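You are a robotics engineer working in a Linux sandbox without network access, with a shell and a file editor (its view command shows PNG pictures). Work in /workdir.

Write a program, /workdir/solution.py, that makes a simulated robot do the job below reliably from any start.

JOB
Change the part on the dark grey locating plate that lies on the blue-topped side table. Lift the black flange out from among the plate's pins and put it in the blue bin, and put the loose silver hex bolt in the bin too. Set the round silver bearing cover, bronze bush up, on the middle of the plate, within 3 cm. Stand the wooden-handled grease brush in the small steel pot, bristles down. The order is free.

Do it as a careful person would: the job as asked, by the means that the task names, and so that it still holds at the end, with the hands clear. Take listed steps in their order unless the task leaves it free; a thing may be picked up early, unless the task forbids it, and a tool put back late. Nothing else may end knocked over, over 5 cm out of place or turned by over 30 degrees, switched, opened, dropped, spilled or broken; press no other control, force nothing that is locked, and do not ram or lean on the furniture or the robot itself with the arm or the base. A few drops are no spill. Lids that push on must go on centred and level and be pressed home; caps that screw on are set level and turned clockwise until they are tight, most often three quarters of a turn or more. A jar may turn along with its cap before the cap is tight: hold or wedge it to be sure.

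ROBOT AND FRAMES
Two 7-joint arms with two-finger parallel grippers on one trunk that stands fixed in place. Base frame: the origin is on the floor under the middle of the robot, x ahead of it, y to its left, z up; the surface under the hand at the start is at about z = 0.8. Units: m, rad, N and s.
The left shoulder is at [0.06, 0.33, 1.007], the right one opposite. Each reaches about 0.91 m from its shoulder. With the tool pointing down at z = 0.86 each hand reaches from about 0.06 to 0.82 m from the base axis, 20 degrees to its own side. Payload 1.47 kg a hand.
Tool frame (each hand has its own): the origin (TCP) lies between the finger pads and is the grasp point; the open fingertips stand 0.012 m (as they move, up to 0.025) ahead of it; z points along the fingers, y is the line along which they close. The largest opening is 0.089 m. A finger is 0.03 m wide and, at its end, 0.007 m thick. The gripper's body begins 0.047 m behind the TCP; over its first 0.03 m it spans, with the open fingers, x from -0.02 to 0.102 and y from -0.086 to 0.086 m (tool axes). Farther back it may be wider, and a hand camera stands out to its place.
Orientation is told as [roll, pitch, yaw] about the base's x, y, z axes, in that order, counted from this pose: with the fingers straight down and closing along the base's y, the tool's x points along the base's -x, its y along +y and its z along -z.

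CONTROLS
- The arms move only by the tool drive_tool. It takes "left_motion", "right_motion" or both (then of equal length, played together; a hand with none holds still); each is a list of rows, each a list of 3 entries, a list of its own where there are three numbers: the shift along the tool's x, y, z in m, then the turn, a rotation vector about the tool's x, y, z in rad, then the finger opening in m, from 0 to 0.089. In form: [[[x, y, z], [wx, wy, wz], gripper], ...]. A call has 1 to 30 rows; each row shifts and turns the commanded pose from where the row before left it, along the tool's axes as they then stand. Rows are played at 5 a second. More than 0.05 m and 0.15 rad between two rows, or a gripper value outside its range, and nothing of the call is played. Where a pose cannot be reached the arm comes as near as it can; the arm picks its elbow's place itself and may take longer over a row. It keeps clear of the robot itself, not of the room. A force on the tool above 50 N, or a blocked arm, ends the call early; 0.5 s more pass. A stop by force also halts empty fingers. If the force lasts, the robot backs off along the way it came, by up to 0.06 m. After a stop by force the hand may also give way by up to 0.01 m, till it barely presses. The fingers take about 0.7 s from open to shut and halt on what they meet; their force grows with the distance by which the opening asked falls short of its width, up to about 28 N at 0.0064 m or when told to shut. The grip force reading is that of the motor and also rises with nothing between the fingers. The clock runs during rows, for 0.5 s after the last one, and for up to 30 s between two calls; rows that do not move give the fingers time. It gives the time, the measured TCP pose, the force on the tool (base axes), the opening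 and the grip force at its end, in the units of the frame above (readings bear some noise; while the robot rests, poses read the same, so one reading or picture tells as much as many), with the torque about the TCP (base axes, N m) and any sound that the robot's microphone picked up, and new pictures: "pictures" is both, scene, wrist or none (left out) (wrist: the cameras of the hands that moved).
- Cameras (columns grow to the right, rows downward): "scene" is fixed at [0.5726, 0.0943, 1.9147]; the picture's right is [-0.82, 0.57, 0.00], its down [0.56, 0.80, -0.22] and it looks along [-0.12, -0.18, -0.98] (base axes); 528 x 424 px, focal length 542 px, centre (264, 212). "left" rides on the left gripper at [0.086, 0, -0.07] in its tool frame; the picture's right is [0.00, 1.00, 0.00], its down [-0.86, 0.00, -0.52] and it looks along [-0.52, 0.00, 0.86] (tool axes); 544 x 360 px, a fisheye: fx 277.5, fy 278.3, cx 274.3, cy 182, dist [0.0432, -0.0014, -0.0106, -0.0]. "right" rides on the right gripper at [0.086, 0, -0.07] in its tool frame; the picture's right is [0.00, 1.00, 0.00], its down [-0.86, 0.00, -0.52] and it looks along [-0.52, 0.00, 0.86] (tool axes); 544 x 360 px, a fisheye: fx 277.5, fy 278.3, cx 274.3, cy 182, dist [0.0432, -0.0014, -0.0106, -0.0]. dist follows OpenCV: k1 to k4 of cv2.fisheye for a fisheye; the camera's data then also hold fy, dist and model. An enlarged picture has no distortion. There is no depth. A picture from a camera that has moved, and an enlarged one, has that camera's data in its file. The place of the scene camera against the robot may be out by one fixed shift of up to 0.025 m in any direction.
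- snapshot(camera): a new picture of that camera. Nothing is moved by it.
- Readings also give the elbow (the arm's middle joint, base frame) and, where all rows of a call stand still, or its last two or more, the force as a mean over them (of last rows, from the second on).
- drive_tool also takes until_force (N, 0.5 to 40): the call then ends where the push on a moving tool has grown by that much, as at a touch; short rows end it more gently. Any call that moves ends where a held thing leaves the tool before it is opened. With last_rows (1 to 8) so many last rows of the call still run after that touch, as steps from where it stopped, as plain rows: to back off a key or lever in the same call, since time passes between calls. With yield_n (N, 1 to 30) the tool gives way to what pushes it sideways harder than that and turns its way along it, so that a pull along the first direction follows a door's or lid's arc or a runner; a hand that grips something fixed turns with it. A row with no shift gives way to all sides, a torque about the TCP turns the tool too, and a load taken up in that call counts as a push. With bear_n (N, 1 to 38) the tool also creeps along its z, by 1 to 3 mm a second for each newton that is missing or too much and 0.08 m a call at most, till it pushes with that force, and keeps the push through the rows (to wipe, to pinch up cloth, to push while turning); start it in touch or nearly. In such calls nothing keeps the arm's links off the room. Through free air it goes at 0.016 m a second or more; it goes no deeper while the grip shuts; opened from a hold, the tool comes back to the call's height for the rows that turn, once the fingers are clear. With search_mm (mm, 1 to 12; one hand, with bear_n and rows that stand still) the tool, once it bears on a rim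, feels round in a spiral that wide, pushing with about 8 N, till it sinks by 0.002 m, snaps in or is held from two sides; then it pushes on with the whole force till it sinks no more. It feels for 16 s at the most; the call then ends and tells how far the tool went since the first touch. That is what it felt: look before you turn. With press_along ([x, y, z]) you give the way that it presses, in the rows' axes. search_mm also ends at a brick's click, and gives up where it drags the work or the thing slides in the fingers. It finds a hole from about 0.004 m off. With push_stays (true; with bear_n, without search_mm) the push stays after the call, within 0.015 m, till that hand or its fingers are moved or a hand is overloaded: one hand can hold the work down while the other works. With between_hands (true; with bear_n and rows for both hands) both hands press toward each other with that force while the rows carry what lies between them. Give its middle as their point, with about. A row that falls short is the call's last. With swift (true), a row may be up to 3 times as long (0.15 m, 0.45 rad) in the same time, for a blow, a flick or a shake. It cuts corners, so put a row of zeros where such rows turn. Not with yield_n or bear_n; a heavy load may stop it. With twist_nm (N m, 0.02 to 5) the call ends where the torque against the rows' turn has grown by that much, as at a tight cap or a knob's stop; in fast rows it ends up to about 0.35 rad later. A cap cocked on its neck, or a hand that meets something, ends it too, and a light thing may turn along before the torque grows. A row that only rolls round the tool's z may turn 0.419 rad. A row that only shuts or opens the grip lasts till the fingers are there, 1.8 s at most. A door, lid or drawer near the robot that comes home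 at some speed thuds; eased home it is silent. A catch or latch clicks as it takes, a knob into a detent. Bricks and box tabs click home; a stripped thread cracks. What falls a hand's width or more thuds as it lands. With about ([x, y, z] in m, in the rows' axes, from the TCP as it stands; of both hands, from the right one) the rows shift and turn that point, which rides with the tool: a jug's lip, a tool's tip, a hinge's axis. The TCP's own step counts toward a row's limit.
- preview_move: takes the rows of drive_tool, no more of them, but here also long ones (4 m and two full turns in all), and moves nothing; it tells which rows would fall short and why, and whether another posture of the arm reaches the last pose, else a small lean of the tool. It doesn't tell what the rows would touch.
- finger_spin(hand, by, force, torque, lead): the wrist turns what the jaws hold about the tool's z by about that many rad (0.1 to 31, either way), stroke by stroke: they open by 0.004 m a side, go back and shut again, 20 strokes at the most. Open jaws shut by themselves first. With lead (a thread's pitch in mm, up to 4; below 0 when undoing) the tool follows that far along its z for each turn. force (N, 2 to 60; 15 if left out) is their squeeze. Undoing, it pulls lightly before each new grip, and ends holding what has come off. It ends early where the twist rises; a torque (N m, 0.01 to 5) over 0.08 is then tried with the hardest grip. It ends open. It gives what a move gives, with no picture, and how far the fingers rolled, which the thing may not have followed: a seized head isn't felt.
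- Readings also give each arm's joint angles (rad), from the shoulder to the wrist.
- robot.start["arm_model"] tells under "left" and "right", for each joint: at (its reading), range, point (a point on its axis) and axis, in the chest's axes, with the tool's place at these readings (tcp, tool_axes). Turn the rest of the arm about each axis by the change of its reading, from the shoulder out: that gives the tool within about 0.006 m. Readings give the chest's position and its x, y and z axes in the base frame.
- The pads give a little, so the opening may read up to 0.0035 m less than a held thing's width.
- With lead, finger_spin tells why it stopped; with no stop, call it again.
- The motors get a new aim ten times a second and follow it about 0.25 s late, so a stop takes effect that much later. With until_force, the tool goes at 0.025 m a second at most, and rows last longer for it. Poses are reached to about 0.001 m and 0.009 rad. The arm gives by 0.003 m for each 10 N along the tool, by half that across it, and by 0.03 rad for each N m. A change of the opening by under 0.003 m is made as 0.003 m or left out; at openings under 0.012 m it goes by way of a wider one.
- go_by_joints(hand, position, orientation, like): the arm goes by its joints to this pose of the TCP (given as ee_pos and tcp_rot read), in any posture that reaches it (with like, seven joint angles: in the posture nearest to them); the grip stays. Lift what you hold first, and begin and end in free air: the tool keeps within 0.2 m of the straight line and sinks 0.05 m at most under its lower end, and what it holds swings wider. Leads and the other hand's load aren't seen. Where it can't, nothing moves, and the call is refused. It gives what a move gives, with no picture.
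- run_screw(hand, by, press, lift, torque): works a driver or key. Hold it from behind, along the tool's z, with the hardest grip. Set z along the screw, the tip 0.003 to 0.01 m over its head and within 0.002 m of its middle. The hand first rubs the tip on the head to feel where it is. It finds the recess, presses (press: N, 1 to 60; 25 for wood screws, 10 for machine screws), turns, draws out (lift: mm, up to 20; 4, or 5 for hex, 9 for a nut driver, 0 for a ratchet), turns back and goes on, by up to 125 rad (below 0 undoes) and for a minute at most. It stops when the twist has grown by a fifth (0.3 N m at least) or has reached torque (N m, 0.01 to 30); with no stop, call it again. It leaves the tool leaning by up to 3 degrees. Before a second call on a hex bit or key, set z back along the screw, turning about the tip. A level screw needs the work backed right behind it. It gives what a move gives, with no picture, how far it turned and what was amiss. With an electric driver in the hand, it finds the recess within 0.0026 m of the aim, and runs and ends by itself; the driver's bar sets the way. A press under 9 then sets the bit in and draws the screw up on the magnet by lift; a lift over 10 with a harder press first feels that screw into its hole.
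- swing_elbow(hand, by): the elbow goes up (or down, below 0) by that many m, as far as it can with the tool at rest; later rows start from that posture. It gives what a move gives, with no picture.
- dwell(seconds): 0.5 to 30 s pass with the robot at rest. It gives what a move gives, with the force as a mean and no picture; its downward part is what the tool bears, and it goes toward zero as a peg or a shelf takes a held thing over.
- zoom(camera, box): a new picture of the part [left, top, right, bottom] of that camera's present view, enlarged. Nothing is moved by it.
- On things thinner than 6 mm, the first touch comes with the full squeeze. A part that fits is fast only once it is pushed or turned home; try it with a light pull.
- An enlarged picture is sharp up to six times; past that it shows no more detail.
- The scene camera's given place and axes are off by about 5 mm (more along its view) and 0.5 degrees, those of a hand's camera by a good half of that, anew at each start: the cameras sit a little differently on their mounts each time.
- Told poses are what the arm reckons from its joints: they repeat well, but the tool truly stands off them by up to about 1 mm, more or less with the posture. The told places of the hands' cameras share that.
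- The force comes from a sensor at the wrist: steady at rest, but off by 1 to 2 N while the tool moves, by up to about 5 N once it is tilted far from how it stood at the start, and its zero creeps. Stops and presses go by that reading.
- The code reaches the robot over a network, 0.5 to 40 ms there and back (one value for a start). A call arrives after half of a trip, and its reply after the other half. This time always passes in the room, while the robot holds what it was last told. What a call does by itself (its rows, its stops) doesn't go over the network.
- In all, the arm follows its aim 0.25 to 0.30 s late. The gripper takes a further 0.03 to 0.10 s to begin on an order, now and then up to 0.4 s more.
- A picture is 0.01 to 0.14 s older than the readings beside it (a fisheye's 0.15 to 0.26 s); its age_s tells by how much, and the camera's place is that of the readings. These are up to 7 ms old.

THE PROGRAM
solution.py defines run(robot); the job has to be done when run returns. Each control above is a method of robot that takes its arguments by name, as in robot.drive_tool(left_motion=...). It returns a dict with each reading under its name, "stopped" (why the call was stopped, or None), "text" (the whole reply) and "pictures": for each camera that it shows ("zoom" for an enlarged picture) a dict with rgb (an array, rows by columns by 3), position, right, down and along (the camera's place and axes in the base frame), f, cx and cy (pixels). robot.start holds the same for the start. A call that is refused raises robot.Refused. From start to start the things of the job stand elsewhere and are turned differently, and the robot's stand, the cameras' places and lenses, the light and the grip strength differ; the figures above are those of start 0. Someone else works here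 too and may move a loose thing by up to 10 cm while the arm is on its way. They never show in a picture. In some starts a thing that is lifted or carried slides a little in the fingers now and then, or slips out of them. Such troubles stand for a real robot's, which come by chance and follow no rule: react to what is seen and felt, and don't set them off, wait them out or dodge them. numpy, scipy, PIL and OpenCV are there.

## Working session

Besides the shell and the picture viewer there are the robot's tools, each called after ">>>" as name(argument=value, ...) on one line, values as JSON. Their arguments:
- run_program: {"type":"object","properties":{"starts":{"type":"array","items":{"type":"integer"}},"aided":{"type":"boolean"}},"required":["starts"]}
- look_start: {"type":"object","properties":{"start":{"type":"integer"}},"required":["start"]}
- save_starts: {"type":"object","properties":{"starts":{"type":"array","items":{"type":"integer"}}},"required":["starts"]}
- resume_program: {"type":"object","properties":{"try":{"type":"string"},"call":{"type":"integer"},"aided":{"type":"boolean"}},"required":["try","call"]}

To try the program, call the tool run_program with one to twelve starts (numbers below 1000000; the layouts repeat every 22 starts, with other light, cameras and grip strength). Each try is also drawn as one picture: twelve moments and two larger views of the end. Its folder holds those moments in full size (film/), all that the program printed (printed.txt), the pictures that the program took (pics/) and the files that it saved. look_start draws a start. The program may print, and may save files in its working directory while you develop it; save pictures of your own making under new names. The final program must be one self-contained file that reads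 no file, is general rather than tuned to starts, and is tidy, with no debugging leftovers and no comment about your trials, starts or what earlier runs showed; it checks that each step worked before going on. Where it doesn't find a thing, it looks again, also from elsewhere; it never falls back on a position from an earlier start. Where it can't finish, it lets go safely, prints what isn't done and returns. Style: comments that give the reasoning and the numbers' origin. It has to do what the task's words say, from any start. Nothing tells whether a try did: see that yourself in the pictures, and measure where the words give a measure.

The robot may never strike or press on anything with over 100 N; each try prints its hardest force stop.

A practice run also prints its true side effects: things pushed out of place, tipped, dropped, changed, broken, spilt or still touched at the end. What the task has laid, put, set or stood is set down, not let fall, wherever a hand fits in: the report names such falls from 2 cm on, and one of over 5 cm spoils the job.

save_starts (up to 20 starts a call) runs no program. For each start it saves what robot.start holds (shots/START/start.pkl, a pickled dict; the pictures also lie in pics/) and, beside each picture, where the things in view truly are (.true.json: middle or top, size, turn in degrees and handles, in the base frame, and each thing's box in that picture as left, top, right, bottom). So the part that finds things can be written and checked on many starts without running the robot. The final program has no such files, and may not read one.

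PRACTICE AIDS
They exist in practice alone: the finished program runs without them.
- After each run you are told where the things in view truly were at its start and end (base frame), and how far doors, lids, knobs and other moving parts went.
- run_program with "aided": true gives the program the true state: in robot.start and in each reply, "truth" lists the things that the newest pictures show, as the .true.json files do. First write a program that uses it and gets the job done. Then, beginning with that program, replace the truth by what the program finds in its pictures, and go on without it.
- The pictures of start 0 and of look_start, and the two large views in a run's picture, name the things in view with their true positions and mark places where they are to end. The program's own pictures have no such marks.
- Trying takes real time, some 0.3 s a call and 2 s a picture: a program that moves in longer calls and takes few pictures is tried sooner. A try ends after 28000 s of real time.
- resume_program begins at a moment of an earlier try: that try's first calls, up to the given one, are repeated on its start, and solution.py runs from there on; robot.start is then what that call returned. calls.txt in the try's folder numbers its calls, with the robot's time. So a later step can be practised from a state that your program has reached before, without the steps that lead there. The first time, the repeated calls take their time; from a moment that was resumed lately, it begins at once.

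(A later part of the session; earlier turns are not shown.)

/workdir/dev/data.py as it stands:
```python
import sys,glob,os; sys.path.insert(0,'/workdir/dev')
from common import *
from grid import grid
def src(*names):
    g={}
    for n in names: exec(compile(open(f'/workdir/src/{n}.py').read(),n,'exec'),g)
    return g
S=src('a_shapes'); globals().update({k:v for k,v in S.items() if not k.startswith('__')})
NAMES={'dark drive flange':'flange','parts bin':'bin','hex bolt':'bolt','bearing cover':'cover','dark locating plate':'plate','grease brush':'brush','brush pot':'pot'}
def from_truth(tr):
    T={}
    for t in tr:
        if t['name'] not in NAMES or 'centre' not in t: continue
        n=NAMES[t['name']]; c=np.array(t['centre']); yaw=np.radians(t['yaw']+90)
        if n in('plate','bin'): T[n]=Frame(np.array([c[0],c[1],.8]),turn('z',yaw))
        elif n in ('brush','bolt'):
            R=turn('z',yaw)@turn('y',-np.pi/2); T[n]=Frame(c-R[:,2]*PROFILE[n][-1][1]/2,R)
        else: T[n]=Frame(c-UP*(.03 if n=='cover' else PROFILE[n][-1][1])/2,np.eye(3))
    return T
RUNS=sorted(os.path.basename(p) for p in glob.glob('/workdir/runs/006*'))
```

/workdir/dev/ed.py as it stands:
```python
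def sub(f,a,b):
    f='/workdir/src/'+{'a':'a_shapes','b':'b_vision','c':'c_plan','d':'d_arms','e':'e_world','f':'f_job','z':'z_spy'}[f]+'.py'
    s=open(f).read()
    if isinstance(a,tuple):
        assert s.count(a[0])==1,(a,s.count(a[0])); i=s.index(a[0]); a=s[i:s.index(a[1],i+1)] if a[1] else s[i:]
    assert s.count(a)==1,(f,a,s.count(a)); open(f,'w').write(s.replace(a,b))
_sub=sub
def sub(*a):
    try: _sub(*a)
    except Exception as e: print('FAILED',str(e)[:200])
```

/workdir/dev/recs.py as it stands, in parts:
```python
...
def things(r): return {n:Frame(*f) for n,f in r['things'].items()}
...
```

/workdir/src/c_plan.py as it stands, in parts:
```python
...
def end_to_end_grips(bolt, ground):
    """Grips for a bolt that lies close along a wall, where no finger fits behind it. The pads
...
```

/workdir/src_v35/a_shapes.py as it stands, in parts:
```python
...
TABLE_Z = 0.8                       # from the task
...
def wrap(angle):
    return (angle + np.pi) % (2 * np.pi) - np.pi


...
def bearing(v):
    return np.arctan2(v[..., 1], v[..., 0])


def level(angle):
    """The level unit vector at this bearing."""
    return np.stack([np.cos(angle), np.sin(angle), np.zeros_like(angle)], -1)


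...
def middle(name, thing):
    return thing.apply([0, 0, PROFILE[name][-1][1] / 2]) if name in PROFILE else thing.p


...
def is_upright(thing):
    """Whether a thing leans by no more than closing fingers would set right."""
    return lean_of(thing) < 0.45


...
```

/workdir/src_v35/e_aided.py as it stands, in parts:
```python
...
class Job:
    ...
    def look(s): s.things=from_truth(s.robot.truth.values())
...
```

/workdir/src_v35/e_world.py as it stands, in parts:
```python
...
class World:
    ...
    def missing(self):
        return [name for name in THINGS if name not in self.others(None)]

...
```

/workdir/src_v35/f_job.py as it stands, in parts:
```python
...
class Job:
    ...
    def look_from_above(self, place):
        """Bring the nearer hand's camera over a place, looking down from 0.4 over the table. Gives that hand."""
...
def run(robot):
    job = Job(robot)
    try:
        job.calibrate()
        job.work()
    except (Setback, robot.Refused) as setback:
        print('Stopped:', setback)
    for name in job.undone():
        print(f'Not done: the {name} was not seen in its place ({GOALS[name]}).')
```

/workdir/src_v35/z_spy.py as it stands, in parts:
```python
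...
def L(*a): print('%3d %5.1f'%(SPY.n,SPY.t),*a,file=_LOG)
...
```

```bash
cd /workdir && cat build.sh src/z_spy.py src/z_plate.py && ./build.sh z_spy.py && cd dev && timeout 500 python t_case.py | cut -c1-260
```

```text
#!/bin/bash
cd /workdir/src; python - a_shapes.py b_vision.py c_plan.py d_arms.py e_world.py f_job.py $1 <<'P'
import sys,ast
s='\n\n\n'.join(open(f).read().strip('\n') for f in sys.argv[1:])+'\n'; ast.parse(s); open('../solution.py','w').write(s)
P
wc -l ../solution.py

# ---- DEV ONLY: logging; truth is only compared, never used
NAMES={'dark drive flange':'flange','parts bin':'bin','hex bolt':'bolt','bearing cover':'cover','dark locating plate':'plate','grease brush':'brush','brush pot':'pot'}
import time as _time, pickle as _pickle
_LOG=open('log.txt','w',buffering=1)
class Spy:
    def __init__(s,r): s.r=r; s.start=r.start; s.Refused=r.Refused; s.truth={}; s.n=0; s.t=0; s.note(r.start)
    def note(s,rep):
        s.t=rep.get('time_s',s.t)
        for t in rep.get('truth',[]):
            if t['name'] in NAMES and 'centre' in t: s.truth[NAMES[t['name']]]=t
    def __getattr__(s,k):
        def f(**a):
            s.n+=1; rep=getattr(s.r,k)(**a); s.note(rep)
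            if rep.get('stopped'): L('stop',rep['stopped'][:90],[(rep[h+'_ee_pos'],rep[h+'_force'],rep[h+'_width']) for h in HANDS if h+'_motion' in a])
            if k=='preview_move' and 'would fall short' in rep['text']: L('preview',rep['text'][:150])
            if 'heard' in rep: L('heard',rep['heard'])
            return rep
        return f
def L(*a): print('%3d %5.1f'%(SPY.n,SPY.t),*a,file=_LOG)
def _errs(w):
    o=[]; T=dict(w.things)
    if w.load: T[w.load.name]=w.arms.frame(w.load.hand)@w.load.in_hand
    for n,f in T.items():
        c=f.apply([0,0,.015]) if n=='cover' else middle(n,f)
        if n in SPY.truth:
            t=SPY.truth[n]; e=apart(c,t['centre'])*1000
            dy=np.degrees(wrap(yaw_of(n,f)-np.radians(t['yaw']+90))) if n=='bin' else 0
            o.append('%s%s %.0f%s%s'%('*' if w.load and n==w.load.name else '',n[:3],e,'/%.0fdeg'%dy if abs(dy)>1.5 else '','!!' if e>8 else ''))
        else:
            old=_SEEN.get(n)
            if not(w.load and n==w.load.name) and (old is None or apart(old,c)>.004): o.append('%s@%s'%(n[:3],c.round(3))); _SEEN[n]=c
    return ' '.join(o)
_SEEN={}
def _wrap(cls,name,after):
    old=getattr(cls,name)
    def new(self,*a,**k):
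        try: r=old(self,*a,**k)
        except Setback as e:
            if name in('transfer','empty_hand','survey'): L('SETBACK in',name,e)
            if name=='plan': _pickle.dump(({n:tuple(f) for n,f in self.world.things.items()},self.world.table,a),open('noplan_%d.pkl'%SPY.n,'wb'))
            raise
        after(self,r,*a); return r
    setattr(cls,name,new)
def _opt(o): return None if not o else '%s room %.0f h%.0f t%.0f r%.0f %s'%(o.hand,o.room*1000,*np.degrees(o.pose[1:]),o.pose.p.round(3))
_wrap(World,'look',lambda w,r,*a:L('look',*a,_errs(w),*([middle(w.load.name,w.load.in_hand).round(3),w.arms.width(w.load.hand)] if w.load else [])))
_wrap(World,'follow',lambda w,r,v,n,th:(r is False or (th and not r)) and L('  follow',n,r,v.picture['rgb'].shape))
_wrap(World,'survey',lambda w,r:L('survey',_errs(w),'missing',w.missing(),[(n,t['centre'],t['tilt']) for n,t in SPY.truth.items() if n in w.missing() or (n not in LYING and t['tilt']>3)]))
_wrap(Job,'plan',lambda j,p,n:L('PLAN',n,'staged' if p.staged else '',_opt(p.pick),'->',_opt(p.put)))
_wrap(Job,'choose_set_down',lambda j,o,st,c:(not c or not o or apart(c.pose.p,o.pose.p)>.004 or o.room!=c.room) and L('  put',st,_opt(o)))
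_wrap(Job,'transfer',lambda j,r,n:L('DONE',n))
_wrap(Job,'empty_hand',lambda j,r:None)
_wrap(Job,'survey',lambda j,r:None)
_REC=open('views.pkl','wb')
def _rec(w,v,cam):
    ok,png=cv2.imencode('.png',v.picture['rgb'])
    _pickle.dump(dict(n=SPY.n,cam=cam,pic=dict(v.picture,rgb=png),covered=cv2.imencode('.png',v.covered)[1],colour=w.colours[cam],error=tuple(w.errors[cam]),things={n:tuple(f) for n,f in w.things.items()},doubt=dict(w.doubt),table=w.table,
      load=w.load and (w.load.name,w.load.hand,tuple(w.load.in_hand)),truth=dict(SPY.truth),readings={k:x for k,x in w.arms.readings.items() if k not in('pictures','truth','arm_model')}),_REC); _REC.flush()
_wrap(World,'view',_rec)
def _resume(r):
    st=dict(r.start); L('resumed',list(st)); r.start=st
    st['arm_model']={'left':{'point':[0,[.06,.33,0]]},'right':{'point':[0,[.06,-.33,0]]}}
    a=Arms(r); pics={'scene':r.snapshot(camera='scene')['pictures']['scene']}
    for h in HANDS:
        a.park(h); sg=np.sign(a.shoulders[h][1])
        a.go(h,a.arc(h,a.pose(h),Pose(np.array([.4,sg*.15,1.18]),-sg*.5,.5))); pics[h]=r.snapshot(camera=h)['pictures'][h]; st.update({k:v for k,v in a.readings.items() if k.startswith(h)}); a.park(h)
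    st['pictures']=pics; st['parked']=a.readings
_init=Job.__init__
def _init2(j,r):
    _init(j,r)
    if 'parked' in r.start: j.arms.readings=r.start['parked']
    if r.start.get('time_s',0)>1 and POT_HOME: j.pot_home=Frame(np.array(POT_HOME),np.eye(3))
Job.__init__=_init2
POT_HOME=None
_run=run
def run(robot):
    global SPY
    SPY=Spy(robot)
    if robot.start.get('time_s',0)>1: _resume(SPY)
    t0=_time.process_time(); _run(SPY); L('END cpu',round(_time.process_time()-t0))
# ---- DEV ONLY: lay the bolt on the plate first
_gs=goal_spots; _FIRST=[True]
def goal_spots(name,things,pot_home):
    if name=='bolt' and _FIRST[0]:
        g=np.mgrid[-.1:.101:.02,-.14:.141:.02].reshape(2,-1).T
        s=things['plate'].apply(np.c_[g,np.full(len(g),PLATE_TOP)]); k=(gap_to(things,s)>.04)&(np.hypot(*g.T)>.06)
        s=s[k]; s=s[np.argsort(np.hypot(s[:,0]-.3,s[:,1]))[:20]]
        return s,np.zeros(len(s))
    return _gs(name,things,pot_home)
_tr=Job.transfer
def _tr2(j,name):
    _tr(j,name)
    if name=='bolt' and 'bolt' not in j.staged: _FIRST[0]=False
Job.transfer=_tr2
_und=Job.undone
Job.undone=lambda j:[n for n in _und(j) if n=='bolt']
1841 ../solution.py
14 0.422 0.039 rel [-0.052  0.096] 18 4 [(63, 12, 48, 8, 'rl'), (71, 12, 48, 4, 'rl'), (63, 12, 48, 2, 'rl'), (71, 60, 48, 2, 'rl')] ['bol* r 8 h63 t12 r0>20 h40 t12 r0', 'bol l 20 h310 t0 r0>10 h-30 t0 r0 x-70']
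15 0.471 0.005 rel [0.16  0.069] 138 0 [] ['bolt NOPLAN']
1 0.556 0.053 rel [-0.148 -0.083] 16 0 [] ['bolt NOPLAN']
21 0.729 0.16 rel [ 0.153 -0.068] 94 35 [(179, 60, 48, 20, ''), (-166, 60, 48, 14, ''), (179, 45, 48, 14, ''), (-1, -30, 48, 14, '')] ['bolt NOPLAN']
19 0.393 0.14 rel [-0.044 -0.096] 25 1 [(96, 12, 48, 2, 'rl')] ['bol* r 2 h96 t12 r0>20 h30 t12 r0', 'bol l 20 h-60 t0 r0>10 h-10 t0 r0 x-70']
13 0.393 0.081 rel [0.072 0.093] -6 5 [(88, 12, 48, 8, 'rl'), (80, 12, 48, 6, 'rl'), (88, 12, 48, 4, 'rl'), (80, 60, 48, 2, 'rl')] ['bol* r 8 h88 t12 r0>20 h20 t12 r0', 'bol l 20 h290 t0 r0>10 h-10 t0 r0 x-70']
0 0.543 0.086 rel [ 0.144 -0.021] 96 22 [(-6, -22, 48, 6, 'l'), (2, -30, 48, 4, 'l'), (2, -22, 48, 4, 'l'), (167, 12, 48, 2, 'r')] ['bol* l 6 h-6 t-22 r0>20 h0 t-22 r0', 'bol l 20 h270 t0 r0>10 h-10 t0 r0 x-70']
21 0.724 0.142 rel [ 0.147 -0.086] 135 38 [(-42, -20, 15, 20, ''), (138, 45, 15, 20, ''), (-42, -30, 15, 20, ''), (153, 45, 10, 14, '')] ['bolt NOPLAN']
13 0.495 0.256 rel [-0.018 -0.088] 179 1 [(-95, 12, 48, 4, 'l')] ['bol* l 4 h-95 t12 r0>20 h-60 t12 r0', 'bol r 20 h30 t15 r0>8 h10 t15 r0 x-63']
16 0.363 0.041 rel [ 0.136 -0.   ] -101 4 [(70, 12, 48, 6, 'rl'), (70, 60, 48, 4, 'rl'), (78, 12, 48, 2, 'rl'), (70, 12, 48, 2, 'rl')] ['bol* r 6 h70 t12 r0>20 h70 t12 r0', 'bol l 20 h340 t0 r0>10 h70 t0 r0 x-70']
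1 0.539 0.044 rel [-0.161 -0.069] 33 0 [] ['bolt NOPLAN']
1 0.617 0.257 rel [ 0.064 -0.093] -164 2 [(167, 12, 48, 6, ''), (174, 12, 48, 4, '')] ['bolt NOPLAN']
17 0.419 0.222 rel [ 0.133 -0.043] -93 4 [(8, 12, 48, 4, 'rl'), (1, 12, 48, 2, 'rl'), (16, 12, 48, 2, 'rl'), (8, 60, 48, 4, 'r')] ['bol* l 4 h8 t12 r0>20 h-40 t12 r0', 'bol l 20 h230 t0 r0>10 h10 t0 r0 x-70']
1 0.584 0.099 rel [-0.097 -0.099] 27 0 [] ['bolt NOPLAN']
0 0.414 0.217 rel [0.006 0.101] -21 9 [(-92, 12, 48, 8, 'l'), (-100, 12, 48, 8, 'l'), (-107, 60, 48, 6, 'l'), (-107, 12, 48, 6, 'l')] ['bol* l 8 h-100 t12 r0>20 h-50 t12 r0', 'bol r 20 h40 t0 r0>10 h10 t0 r0 x-70']
11 0.477 0.054 rel [ 0.069 -0.093] 169 4 [(38, 12, 48, 6, 'rl'), (38, 60, 48, 4, 'rl'), (46, 12, 48, 4, 'rl'), (38, 12, 48, 2, 'rl')] ['bol* r 6 h38 t12 r0>20 h40 t12 r0', 'bol l 20 h310 t0 r0>10 h-30 t0 r0 x-70']
9 0.479 0.001 rel [-0.143 -0.055] -115 0 [] ['bolt NOPLAN']
3 0.396 0.073 rel [0.145 0.013] -119 2 [(57, 12, 48, 6, 'rl'), (49, 12, 48, 2, 'rl')] ['bol* r 6 h57 t12 r0>20 h40 t12 r0', 'bol l 20 h310 t0 r0>10 h40 t0 r0 x-56']
0 0.409 0.029 rel [ 0.014 -0.087] -179 1 [(87, 12, 48, 2, 'rl')] ['bol* r 2 h87 t12 r0>20 h30 t12 r0', 'bol l 20 h300 t0 r0>10 h-10 t0 r0 x-70']
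2 0.451 0.015 rel [0.044 0.099] 30 1 [(105, 12, 48, 2, 'r')] ['bol* r 2 h-255 t12 r0>20 h30 t12 r0', 'bol l 20 h300 t0 r0>10 h0 t0 r0 x-70']
17 0.555 0.114 rel [0.02  0.089] -174 1 [(100, 12, 48, 4, 'rl')] ['bol* r 4 h100 t12 r0>20 h20 t12 r0', 'bol l 20 h-70 t0 r0>10 h10 t0 r0 x-70']
```

>>> resume_program(try="035_start190", call=67, aided=true)

```text
start 190: the program ran to its end; ended at 399 s after 169 calls; force stops 0; side effects: none; picture: runs/036_start190/film.png
truly, at the start (base frame, m): dark drive flange middle [0.73, -0.1, 0.846], turned -90.0 degrees; parts bin middle [0.425, 0.148, 0.862], turned 60.0 degrees; hex bolt middle [0.326, -0.057, 0.807], turned -90.0 degrees; bearing cover middle [0.431, -0.104, 0.815], turned -14.0 degrees; dark locating plate middle [0.73, -0.1, 0.846], turned -90.0 degrees; grease brush middle [0.31, -0.205, 0.811], turned -90.0 degrees; brush pot top [0.552, -0.126, 0.804], turned 97.0 degrees; bronze bush of cover one middle [0.431, -0.104, 0.834], slid to 0.0 (shut 0.0, open 0.014); brush pot middle [0.552, -0.126, 0.84], turned 97.0 degrees
truly, at the end (base frame, m): dark drive flange middle [0.396, 0.161, 0.836], turned -86.0 degrees; parts bin middle [0.425, 0.148, 0.862], turned 60.0 degrees; hex bolt middle [0.486, 0.114, 0.811], turned -128.0 degrees; bearing cover middle [0.73, -0.099, 0.829], turned -145.0 degrees; dark locating plate middle [0.73, -0.1, 0.846], turned -90.0 degrees; grease brush middle [0.55, -0.127, 0.886], turned 114.0 degrees; brush pot top [0.552, -0.126, 0.804], turned 97.0 degrees
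truly, parts that move: bronze bush of cover one slides from 0 (shut) to 14 (open) mm: 0 at the start, 0 to 0 on the way, 0 at the end
Setback: no grip on the bolt is in reach and has room
```

```bash
cd /workdir && cut -c1-220 runs/036_start190/log.txt; ls runs/036_start190
```

```text
  0 126.8 resumed ['stopped', 'text', 'time_s', 'left_ee_pos', 'left_tcp_rot', 'left_force', 'left_moment', 'left_width', 'left_grip_force', 'left_joint angles', 'left_elbow', 'right_ee_pos', 'right_tcp_rot', 'right_forc
 13 146.7 survey pla 24!! bin 27!! fla 28!! cov 25!! pot 25!! bru 24!! bol 26!! missing [] []
 21 164.7 survey pla 1 bin 5 fla 3 cov 3 pot 2 bru 4 bol 3 missing [] []
 21 164.7 SETBACK in transfer no grip on the bolt is in reach and has room
 25 164.7 survey pla 1 bin 5 fla 3 cov 3 pot 2 bru 5 bol 2 missing [] []
 26 164.7 PLAN cover  right room 20 h30 t20 r0 [ 0.432 -0.106  0.837] -> right room 20 h10 t20 r0 [ 0.731 -0.1    0.851]
 28 180.0 look right cover pla 1 bin 5 fla 4 cov 2 pot 1 bru 5 bol 3
 30 184.2 look right cover pla 1 bin 5 fla 4 cov 2 pot 0 bru 5 bol 3
 32 187.7 look right cover pla 1 bin 5 fla 4 cov 1 pot 0 bru 5 bol 3
 34 190.2 PLAN cover  right room 20 h140 t10 r0 [ 0.501 -0.046  0.836] -> right room 20 h20 t10 r0 [ 0.731 -0.1    0.85 ]
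 36 194.5 look right cover pla 1 bin 2 fla 4 cov 1 pot 0 bru 3 bol 1
 38 198.8 look right cover pla 1 bin 2 fla 4 cov 1 pot 0 bru 3 bol 2
 40 202.4 look right cover pla 1 bin 2 fla 4 cov 0 pot 0 bru 3 bol 2
 43 206.6 look right None pla 1 bin 2 fla 4 pot 0 bru 2 bol 1 *cov 1 [-0.002  0.001  0.012] 0.0504
 44 206.6   put False right room 20 h20 t11 r0 [ 0.731 -0.099  0.848]
 47 211.7 look right plate pla 1 bin 2 fla 4 pot 0 bru 2 bol 1 *cov 1 [-0.003  0.     0.012] 0.0504
 49 217.5 look right plate pla 1 bin 2 fla 4 pot 0 bru 2 bol 1 *cov 0 [-0.003  0.     0.012] 0.0504
 50 220.7 stop stopped in row 10 (right hand): the force on the tool changed by as much as was asked; the [([0.7306, -0.0983, 0.8514], [-0.1, 0.2, -1.2], 0.0504)]
 51 220.7 look right plate pla 1 bin 2 fla 4 pot 0 bru 2 bol 1 *cov 0 [-0.003  0.     0.012] 0.0504
 53 224.8 DONE cover
 60 233.1 survey pla 1 bin 2 fla 4 cov 1 pot 0 bru 2 bol 1 missing [] []
 61 233.1 PLAN brush  left room 20 h359 t20 r0 [ 0.283 -0.205  0.83 ] -> left room 14 h-150 t-70 r0 [ 0.536 -0.135  0.916]
 64 245.3 look left brush pla 1 bin 2 fla 4 cov 1 pot 0 bru 2 bol 1
 66 249.9 look left brush pla 1 bin 2 fla 4 cov 1 pot 0 bru 2 bol 1
 68 253.5 look left brush pla 1 bin 2 fla 4 cov 1 pot 0 bru 1 bol 1
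 71 259.1 look left None pla 1 bin 2 fla 4 cov 1 pot 0 bol 7 *bru 0 [0.02  0.    0.026] 0.02
 72 259.1   put False left room 10 h-150 t-70 r0 [ 0.536 -0.135  0.914]
 75 265.8   follow pot None (360, 544, 3)
 79 265.8 look left pot pla 1 bin 2 fla 4 cov 1 pot 0 bol 7 *bru 2 [0.02  0.    0.028] 0.0195
 81 272.1 look left pot pla 1 bin 2 fla 4 cov 1 pot 0 bol 7 *bru 2 [0.02  0.    0.028] 0.0195
 82 275.2 stop stopped in row 11 (left hand): the force on the tool changed by as much as was asked; the  [([0.5351, -0.1368, 0.9153], [0.7, 0.5, -0.7], 0.0195)]
 83 275.2 look left pot pla 1 bin 2 fla 4 cov 1 pot 0 bol 7 *bru 2 [0.02  0.    0.028] 0.0195
 85 279.4 DONE brush
 92 287.8 survey pla 1 bin 2 fla 4 cov 1 pot 0 bol 7 missing [] []
 93 287.8 PLAN bolt staged right room 6 h66 t12 r0 [0.411 0.032 0.827] -> right room 20 h40 t12 r0 [ 0.414 -0.055  0.828]
 95 300.1 look right bolt pla 1 bin 2 fla 1 cov 1 pot 0 bol 1
 96 300.1 PLAN bolt staged right room 4 h64 t12 r0 [0.42  0.034 0.827] -> right room 20 h30 t12 r0 [ 0.416 -0.052  0.828]
 98 304.0   follow bolt None (360, 544, 3)
102 304.0 look right bolt pla 1 bin 2 fla 2 cov 4 pot 0 bol 1
104 310.8   follow bolt None (360, 544, 3)
108 310.8   follow bolt None (848, 1056, 3)
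108 310.8 look right bolt pla 1 bin 2 fla 2 cov 4 pot 0 bol 1
110 314.4   follow bolt None (360, 544, 3)
114 314.4   follow bolt None (848, 1056, 3)
114 314.4 look right bolt pla 1 bin 2 fla 2 cov 4 pot 0 bol 1
117 319.1 look right None pla 1 bin 2 fla 1 cov 4 pot 0 *bol 1 [-0.    0.    0.02] 0.0496
118 319.1   put True right room 20 h30 t12 r0 [ 0.417 -0.052  0.829]
121 321.6 look right None pla 1 bin 2 fla 1 cov 4 pot 0 *bol 2 [-0.    0.    0.02] 0.0496
123 329.5 look right None pla 1 bin 2 fla 1 cov 4 pot 0 *bol 2 [-0.    0.    0.02] 0.0496
124 332.5 stop stopped in row 11 (right hand): the force on the tool changed by as much as was asked; the [([0.4173, -0.0522, 0.8272], [0.0, 0.1, 0.7], 0.0496)]
125 332.5 look right None pla 1 bin 2 fla 1 cov 4 pot 0 *bol 1 [-0.    0.    0.02] 0.0496
127 336.3 DONE bolt
134 344.2 survey pla 1 bin 2 fla 1 cov 1 pot 0 bol 3 missing [] []
135 344.2 PLAN bolt  left room 20 h324 t0 r0 [ 0.417 -0.049  0.826] -> left room 10 h-50 t0 r0 [0.481 0.119 0.83 ]
137 357.5 look left bolt pla 1 bin 2 fla 1 cov 1 pot 0 bol 1
139 364.0 look left bolt pla 1 bin 2 fla 1 cov 1 pot 0 bol 1
141 367.8 look left bolt pla 1 bin 2 fla 1 cov 1 pot 0 bol 2
144 372.7 look left None pla 1 bin 2 fla 1 cov 1 pot 0 *bol 2 [ 0.004 -0.     0.019] 0.0099
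145 372.7   put False left room 10 h-30 t0 r0 [0.481 0.117 0.831]
148 375.3 look left bin pla 1 bin 2 fla 1 cov 1 pot 0 *bol 2 [ 0.004 -0.     0.019] 0.0099
150 383.4   follow bin None (360, 544, 3)
154 383.4 look left bin pla 1 bin 2 fla 1 cov 1 pot 0 *bol 2 [ 0.004 -0.     0.019] 0.0099
155 387.0 stop stopped in row 11 (left hand): the force on the tool changed by as much as was asked; the  [([0.4816, 0.1165, 0.8305], [-0.2, 0.5, 0.9], 0.0099)]
156 387.0   follow bin None (360, 544, 3)
160 387.0 look left bin pla 1 bin 2 fla 1 cov 1 pot 0 *bol 2 [ 0.004 -0.     0.019] 0.0099
162 391.4 DONE bolt
169 399.1 survey pla 1 bin 2 fla 1 cov 1 pot 0 bol 2 missing [] []
169 399.1 END cpu 57
calls.txt
film
film.png
log.txt
noplan_21.pkl
pics
printed.txt
solution.py
views.pkl
```

```bash
cd /workdir && grep -H "Not done" runs/*/printed.txt | cut -c1-120 | sed 's/.printed.txt//; s/was not seen in its place//' | tail -40; echo; grep -c "no grip" runs/*/printed.txt | grep -v ":0"; ls runs | wc -l
```

```text
runs/008_start0:Not done: the bolt was not seen set down in its place (bin).
runs/009_start32:Not done: the bolt was not seen set down in its place (bin).
runs/009_start38:Not done: the brush was not seen set down in its place (pot).
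runs/009_start42:Not done: the bolt was not seen set down in its place (bin).
runs/009_start42:Not done: the brush was not seen set down in its place (pot).
runs/009_start43:Not done: the flange was not seen set down in its place (bin).
runs/009_start43:Not done: the bolt was not seen set down in its place (bin).
runs/009_start43:Not done: the cover was not seen set down in its place (plate).
runs/009_start43:Not done: the brush was not seen set down in its place (pot).
runs/014_start126:Not done: the flange  (bin).
runs/014_start126:Not done: the cover  (plate).
runs/014_start129:Not done: the brush  (pot).
runs/015_start137:Not done: the cover  (plate).
runs/016_start120:Not done: the flange  (bin).
runs/016_start120:Not done: the bolt  (bin).
runs/017_start120:Not done: the flange  (bin).
runs/019_start126:Not done: the cover  (plate).
runs/019_start126:Not done: the flange  (bin).
runs/023_start157:Not done: the flange  (bin).
runs/029_start176:Not done: the brush  (pot).
runs/029_start42:Not done: the bolt  (bin).
runs/031_start1:Not done: the bolt  (bin).
runs/031_start2:Not done: the bolt  (bin).
runs/031_start3:Not done: the bolt  (bin).
runs/031_start4:Not done: the bolt  (bin).
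runs/031_start6:Not done: the bolt  (bin).
runs/031_start7:Not done: the bolt  (bin).
runs/032_start6:Not done: the bolt  (bin).
runs/033_start6:Not done: the bolt  (bin).
runs/035_start190:Not done: the bolt  (bin).

runs/008_start0/printed.txt:8
runs/008_start20/printed.txt:1
runs/009_start32/printed.txt:7
runs/016_start120/printed.txt:8
runs/019_start126/printed.txt:8
runs/020_start137/printed.txt:1
runs/023_start157/printed.txt:5
runs/028_start137/printed.txt:1
runs/029_start42/printed.txt:3
runs/031_start6/printed.txt:1
runs/033_start6/printed.txt:8
runs/034_start6/printed.txt:1
runs/035_start190/printed.txt:6
runs/036_start190/printed.txt:1
178
```

```bash
cd /workdir/dev && python - <<'E'
from ed import sub
sub('f',"""        self.order.sort(key=name.__eq__)            # the others go first, which may make room
""","""        # The others go first, which may make room, and a closer look may show the millimetres that are missing.
        self.order.sort(key=name.__eq__)
        self.world.look(self.look_from_above(middle(name, self.world.things[name])))
""")
E
cat > ../src/z_ends.py <<'E'
# ---- DEV ONLY: force extreme end-to-end grips
_WANT=[(12,0,.012),(60,0,.004),(-22,0,-.004),(12,30,0),(12,-22.5,.004),(12,15,.004),(-22,-15,0),(60,15,0)]
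_K=[0]; _gr=grips
def grips(name,thing,things):
    if name!='bolt' or _K[0]>=len(_WANT) or is_upright(thing): return list(_gr(name,thing,things))
    t,sk,a=_WANT[_K[0]]; out=[]
    for g in end_to_end_grips(thing,TABLE_Z):
        h=g.poses.heading[0]; s=np.degrees(wrap(2*(h-bearing(thing.axis)-np.pi/2))/2)
        if abs(np.degrees(g.poses.tilt)-t)<1 and abs(s-sk)<1: out.append((round(np.sign(t)*(g.poses.p[0]-middle(name,thing))@level(h),4),g))
    if not out: L('none for',t,sk); _K[0]+=1; return grips(name,thing,things)
    m=min(o[0] for o in out); L('WANT',t,sk,'offset',m)
    return [g for o,g in out if o<m+.001]
_pl=Job.plans
Job.plans=lambda j,n:[p for p in _pl(j,n) if p.staged or _K[0]>=len(_WANT)]
_tr=Job.transfer
def _tr2(j,name):
    j.tries[name]=0
    try: _tr(j,name)
    finally: _K[0]+=1
Job.transfer=_tr2
_und=Job.undone
Job.undone=lambda j:[n for n in _und(j) if n=='bolt' and _K[0]<len(_WANT)]
E
cd .. && ./build.sh "z_spy.py z_ends.py"
```

```text
1867 ../solution.py
```

>>> run_program(starts=[3,14], aided=true)

```text
start 3: the program ran to its end; ended at 318 s after 186 calls; force stops 0; side effects: none; picture: runs/037_start3/film.png
truly, at the start (base frame, m): dark drive flange middle [0.78, -0.05, 0.846], turned -90.0 degrees; parts bin middle [0.45, 0.208, 0.862], turned 153.0 degrees; hex bolt middle [0.376, -0.007, 0.807], turned -90.0 degrees; bearing cover middle [0.585, -0.181, 0.815], turned -57.0 degrees; dark locating plate middle [0.78, -0.05, 0.846], turned -90.0 degrees; grease brush middle [0.36, -0.155, 0.811], turned -90.0 degrees; brush pot top [0.541, -0.055, 0.804], turned 85.0 degrees; brush pot middle [0.541, -0.055, 0.84], turned 85.0 degrees; bronze bush of cover one middle [0.585, -0.181, 0.834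], slid to 0.0 (shut 0.0, open 0.014)
truly, at the end (base frame, m): dark drive flange middle [0.78, -0.05, 0.846], turned -90.0 degrees; parts bin middle [0.45, 0.208, 0.862], turned 153.0 degrees; hex bolt middle [0.475, 0.257, 0.811], turned -42.0 degrees; bearing cover middle [0.585, -0.181, 0.815], turned -57.0 degrees; dark locating plate middle [0.78, -0.05, 0.846], turned -90.0 degrees; grease brush middle [0.36, -0.155, 0.811], turned -90.0 degrees; brush pot top [0.541, -0.055, 0.804], turned 85.0 degrees
truly, parts that move: bronze bush of cover one slides from 0 (shut) to 14 (open) mm: 0 at the start, 0 to 0 on the way, 0 at the end
Setback: no grip on the bolt is in reach and has room
Setback: the fingers closed to 0.021 m instead of 0.048 m

start 14: the program ran to its end; ended at 323 s after 171 calls; force stops 0; side effects: none; picture: runs/037_start14/film.png
truly, at the start (base frame, m): dark drive flange middle [0.73, -0.1, 0.846], turned -90.0 degrees; parts bin middle [0.425, 0.148, 0.862], turned 60.0 degrees; hex bolt middle [0.326, -0.057, 0.807], turned -90.0 degrees; bearing cover middle [0.431, -0.104, 0.815], turned -14.0 degrees; dark locating plate middle [0.73, -0.1, 0.846], turned -90.0 degrees; grease brush middle [0.31, -0.205, 0.811], turned -90.0 degrees; brush pot top [0.552, -0.126, 0.804], turned 97.0 degrees; bronze bush of cover one middle [0.431, -0.104, 0.834], slid to 0.0 (shut 0.0, open 0.014); brush pot middle [0.552, -0.126, 0.84], turned 97.0 degrees
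truly, at the end (base frame, m): dark drive flange middle [0.73, -0.1, 0.846], turned -90.0 degrees; parts bin middle [0.425, 0.148, 0.862], turned 60.0 degrees; hex bolt middle [0.442, 0.08, 0.811], turned -100.0 degrees; bearing cover middle [0.431, -0.104, 0.815], turned -14.0 degrees; dark locating plate middle [0.73, -0.1, 0.846], turned -90.0 degrees; grease brush middle [0.31, -0.205, 0.811], turned -90.0 degrees; brush pot top [0.552, -0.126, 0.804], turned 97.0 degrees
truly, parts that move: bronze bush of cover one slides from 0 (shut) to 14 (open) mm: 0 at the start, 0 to 0 on the way, 0 at the end
Setback: no grip on the bolt is in reach and has room
Setback: the bolt slipped out of the fingers
Setback: the fingers closed to 0.018 m instead of 0.048 m
Setback: the bolt slipped out of the fingers
```

```bash
cd /workdir && for r in 3 14; do grep -E "WANT|none for|PLAN|SETB|DONE|\*bol|heard" runs/037_start$r/log.txt | sed -E 's/pla [0-9].*(\*bol)/\1/' | cut -c1-130 | awk '/\*bol/{c++; if(c>2) next} /PLAN/{c=0} {print}'; echo; done
```

```text
 18  37.3 WANT 12 0 offset -0.0124
 19  37.3 PLAN bolt staged right room 20 h83 t12 r0 [ 0.379 -0.019  0.827] -> right room 20 h40 t12 r0 [0.576 0.062 0.828]
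 28  61.3 look right None *bol 1 [0.009 0.    0.021] 0.0481
 32  64.1 look right None *bol 1 [0.009 0.    0.021] 0.0481
 38  76.7 DONE bolt
 45  85.3 WANT 60 0 offset -0.0124
 47  94.7 SETBACK in transfer no grip on the bolt is in reach and has room
 53 100.5 WANT -22 0 offset -0.005
 54 100.5 PLAN bolt staged left room 20 h38 t-22 r0 [0.592 0.072 0.828] -> left room 20 h40 t-22 r0 [0.589 0.073 0.829]
 63 123.4 look left None *bol 3 [0.003 0.    0.021] 0.0483
 66 129.7 look left None *bol 3 [0.003 0.    0.021] 0.0481
 70 136.1 DONE bolt
 77 143.7 none for 12 30
 77 143.7 WANT 12 -22.5 offset -0.0044
 78 143.7 PLAN bolt staged right room 20 h16 t12 r0 [0.581 0.069 0.827] -> right room 20 h40 t12 r0 [0.582 0.067 0.828]
 87 167.8 look right None *bol 1 [0.001 0.    0.02 ] 0.0497
 91 170.0 look right None *bol 1 [0.001 0.    0.02 ] 0.0497
 97 182.7 DONE bolt
104 191.4 WANT 12 15 offset -0.0084
105 191.4 PLAN bolt staged right room 20 h76 t12 r0 [0.585 0.064 0.827] -> right room 20 h40 t12 r0 [0.579 0.065 0.828]
114 214.9 look right None *bol 3 [0.005 0.    0.021] 0.0497
118 217.5 look right None *bol 2 [0.005 0.    0.021] 0.0497
124 230.1 DONE bolt
131 238.7 WANT -22 -15 offset -0.001
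132 238.7 PLAN bolt staged left room 20 h10 t-22 r0 [0.587 0.071 0.828] -> left room 20 h40 t-22 r0 [0.586 0.071 0.829]
140 260.3 SETBACK in transfer the fingers closed to 0.021 m instead of 0.048 m
147 268.6 none for 60 15
148 268.6 PLAN bolt  left room 20 h346 t0 r0 [0.562 0.077 0.826] -> left room 10 h40 t0 r0 [0.472 0.254 0.83 ]
161 293.4 look left None *bol 1 [0.005 0.    0.018] 0.0099
165 296.6 look left bin *bol 0 [0.005 0.    0.018] 0.0099
179 311.0 DONE bolt

 18  37.8 WANT 12 0 offset -0.0124
 19  37.8 PLAN bolt staged left room 20 h263 t12 r0 [ 0.329 -0.044  0.827] -> left room 20 h-70 t12 r0 [0.656 0.127 0.828]
 28  62.9 look left None *bol 1 [0.008 0.    0.022] 0.0483
 32  66.8 look left None *bol 1 [0.008 0.    0.022] 0.0479
 38  79.3 DONE bolt
 45  87.0 WANT 60 0 offset -0.0124
 47  96.6 SETBACK in transfer no grip on the bolt is in reach and has room
 53 102.8 WANT -22 0 offset -0.005
 54 102.8 PLAN bolt staged left room 20 h-249 t-22 r0 [0.66  0.119 0.828] -> left room 20 h-110 t-22 r0 [0.658 0.11  0.829]
 63 125.2 look left None *bol 0 [0.003 0.    0.022] 0.0479
 68 133.7 look left None *bol 0 [0.003 0.    0.022] 0.0479
 69 138.5 SETBACK in transfer the bolt slipped out of the fingers
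 77 149.4 none for 12 30
 77 149.4 WANT 12 -22.5 offset -0.0044
 78 149.4 PLAN bolt staged left room 14 h48 t12 r0 [0.674 0.114 0.827] -> left room 20 h-60 t12 r0 [0.658 0.119 0.828]
 86 173.1 SETBACK in transfer the fingers closed to 0.018 m instead of 0.048 m
 93 181.7 WANT 12 15 offset -0.0084
 94 181.7 PLAN bolt staged left room 14 h-30 t12 r0 [0.692 0.127 0.827] -> left room 20 h-60 t12 r0 [0.656 0.122 0.828]
103 205.3 look left None *bol 1 [0.003 0.    0.021] 0.0498
107 207.7 look left None *bol 1 [0.003 0.    0.021] 0.0498
113 220.5 DONE bolt
120 228.4 WANT -22 -15 offset -0.001
121 228.4 PLAN bolt staged left room 20 h91 t-22 r0 [0.664 0.118 0.828] -> left room 20 h-110 t-22 r0 [0.66  0.114 0.829]
130 250.9 look left None *bol 1 [0.007 0.    0.019] 0.0498
135 259.0 look left None *bol 1 [0.007 0.    0.019] 0.049
141 271.4 DONE bolt
148 280.4 none for 60 15
149 280.4 PLAN bolt  left room 20 h348 t0 r0 [0.658 0.118 0.826] -> left room 10 h-30 t0 r0 [0.482 0.119 0.83 ]
158 306.0 look left None *bol 2 [ 0.005 -0.     0.019] 0.0099
162 308.8 look left bin *bol 2 [ 0.005 -0.     0.019] 0.0099
163 313.6 SETBACK in transfer the bolt slipped out of the fingers
```

```bash
cd /workdir && awk '($1>=63 && $1<=77) || $1>=158' runs/037_start14/log.txt | cut -c1-220
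```

```text
 63 125.2 look left None pla 1 bin 4 fla 1 cov 0 pot 1 bru 1 *bol 0 [0.003 0.    0.022] 0.0479
 64 125.2   put True left room 20 h-110 t-22 r0 [0.658 0.11  0.83 ]
 68 133.7 look left None pla 1 bin 4 fla 1 cov 0 pot 1 bru 1 *bol 0 [0.003 0.    0.022] 0.0479
 69 138.5 stop stopped in row 8 (left hand): the held thing left the tool; the commanded pose is now the  [([0.6581, 0.11, 0.8688], [-0.3, 0.9, 0.3], 0.0046)]
 69 138.5 SETBACK in transfer the bolt slipped out of the fingers
 77 149.4 survey pla 1 bin 4 fla 1 cov 0 pot 1 bru 1 bol 3 missing [] []
 77 149.4 none for 12 30
 77 149.4 WANT 12 -22.5 offset -0.0044
158 306.0 look left None pla 0 bin 4 fla 1 cov 0 pot 1 bru 1 *bol 2 [ 0.005 -0.     0.019] 0.0099
159 306.0   put False left room 10 h-30 t0 r0 [0.482 0.119 0.831]
162 308.8 look left bin pla 0 bin 3 fla 1 cov 0 pot 1 bru 1 *bol 2 [ 0.005 -0.     0.019] 0.0099
162 308.8   put False left room 8 h-30 t0 r0 [0.479 0.116 0.831]
163 313.6 stop stopped in row 7 (left hand): the held thing left the tool; the commanded pose is now the  [([0.4784, 0.1168, 0.8839], [0.0, 0.2, 0.0], 0.0)]
163 313.6 SETBACK in transfer the bolt slipped out of the fingers
171 322.4 survey pla 0 bin 3 fla 1 cov 0 pot 1 bru 1 bol 3 missing [] []
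171 322.4 END cpu 62
```

```bash
cd /workdir/dev && python - <<'E'
from ed import sub
sub('c',"np.radians([-30, -22, -10, 0, 12, 45, 60])","np.radians([-30, -22, -10, 0, 12, 30, 45])")
sub('c',"np.radians([-30, -20, -10, 0, 15, 30, 45])):\n        # Askew","np.radians([-30, -20, -10, -5, 0, 15, 30, 45])):\n        # Askew")
sub('c',"bearing(bolt.axis) + [0, np.pi]","bearing(bolt.axis) + np.r_[0, np.pi]")
sub('c','''    """Grips for a bolt that lies close along a wall, where no finger fits behind it. The pads
    may be off its line or askew, as long as they cover the upper 3 mm of its tip and as much of its head."""''','''    """Grips for a bolt that lies close along a wall, where no finger fits behind it. The pads may be off
    its line or askew, as long as they reach down to 7 mm at both its ends: 3 mm under the top of its tip."""''')
E
cd .. && ./build.sh && python dev/lint.py; cd dev && timeout 560 python t_plan2.py | sed 's/ r0//g'
```

```text
1762 ../solution.py
long []
blank runs [] trailing 0
0 fla* r 20 h0 t27>20 h80 t27 | fla r 20 h30 t8>8 h40 t8 x38 | bol* r 6 h90 t0>20 h-30 t0 | bol l 20 h240 t0>10 h-10 t0 x-70 8s
1 fla* r 20 h0 t27>20 h30 t27 | fla l 20 h-40 t8>8 h30 t8 x38 | bol l 20 h360 t0>10 h-80 t0 x-70 5s
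2 fla* r 14 h50 t50>20 h70 t50 | fla l 20 h-20 t14>8 h-40 t14 x30 | bol l 14 h360 t0>10 h0 t0 x-70 4s
3 fla* r 20 h0 t27>20 h120 t27 | fla r 20 h30 t8>8 h20 t8 x38 | bol l 20 h360 t0>10 h40 t0 x-56 4s
4 fla* r 20 h0 t27>20 h30 t27 | fla l 20 h-40 t8>8 h-30 t8 x30 | bol l 20 h360 t0>10 h0 t0 x-70 5s
5 fla r 20 h20 t14>8 h90 t14 x30 | bol* l 20 h270 t-22>20 h10 t-22 | bol r 20 h85 t0>10 h60 t0 x-70 8s
6 fla r 20 h20 t14>6 h50 t14 x30 | bol l 20 h360 t0>10 h0 t0 x-70 5s
7 fla r 20 h20 t14>8 h10 t14 x38 | bol r 20 h360 t0>10 h50 t0 x-70 4s
8 fla* r 20 h0 t27>20 h40 t27 | fla l 20 h-30 t8>8 h-30 t8 x30 | bol l 20 h360 t0>10 h10 t0 x-70 6s
9 fla* r 14 h50 t50>20 h40 t50 | fla r 20 h20 t8>8 h20 t8 x22 | bol l 20 h180 t0>10 h-110 t0 x-70 6s
10 incomplete
11 fla* r 20 h0 t27>20 h30 t27 | fla l 20 h-40 t8>8 h0 t8 x38 | bol l 20 h360 t0>10 h-30 t0 x-70 6s
12 fla r 20 h20 t20>6 h30 t20 x30 | bol r 20 h360 t0>10 h60 t0 x-70 6s
13 fla* r 20 h0 t27>20 h60 t27 | fla r 20 h20 t8>8 h50 t8 x30 | bol l 20 h180 t0>10 h-10 t0 x-70 5s
14 fla r 20 h20 t14>8 h100 t14 x38 | bol l 20 h360 t0>10 h-30 t0 x-70 5s
15 fla r 20 h20 t20>6 h110 t20 x22 | bol l 20 h360 t0>10 h50 t0 x-70 5s
16 fla* r 20 h0 t27>20 h40 t27 | fla l 20 h-30 t8>8 h-60 t8 x38 | bol r 20 h390 t30>6 h70 t30 x-77 7s
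17 fla* r 20 h0 t27>20 h20 t27 | fla l 20 h-40 t8>8 h-40 t8 x30 | bol l 20 h180 t0>10 h10 t0 x-70 6s
18 fla* r 14 h50 t42>20 h40 t42 | fla l 20 h-40 t8>8 h-50 t8 x38 | bol l 20 h360 t0>10 h-20 t0 x-56 6s
19 fla* r 20 h0 t27>20 h60 t27 | fla l 20 h-30 t8>8 h-40 t8 x38 | bol l 20 h180 t0>10 h-10 t0 x-70 6s
20 fla* r 14 h50 t42>20 h70 t42 | fla l 20 h-10 t8>8 h-50 t8 x30 | bol* l 20 h270 t-22>20 h80 t-22 | bol l 14 h-10 t0>10 h-10 t0 x-70 10s
21 fla* r 20 h10 t20>20 h40 t20 | fla l 20 h-40 t8>8 h-40 t8 x38 | bol l 20 h360 t0>10 h0 t0 x-70 7s
```

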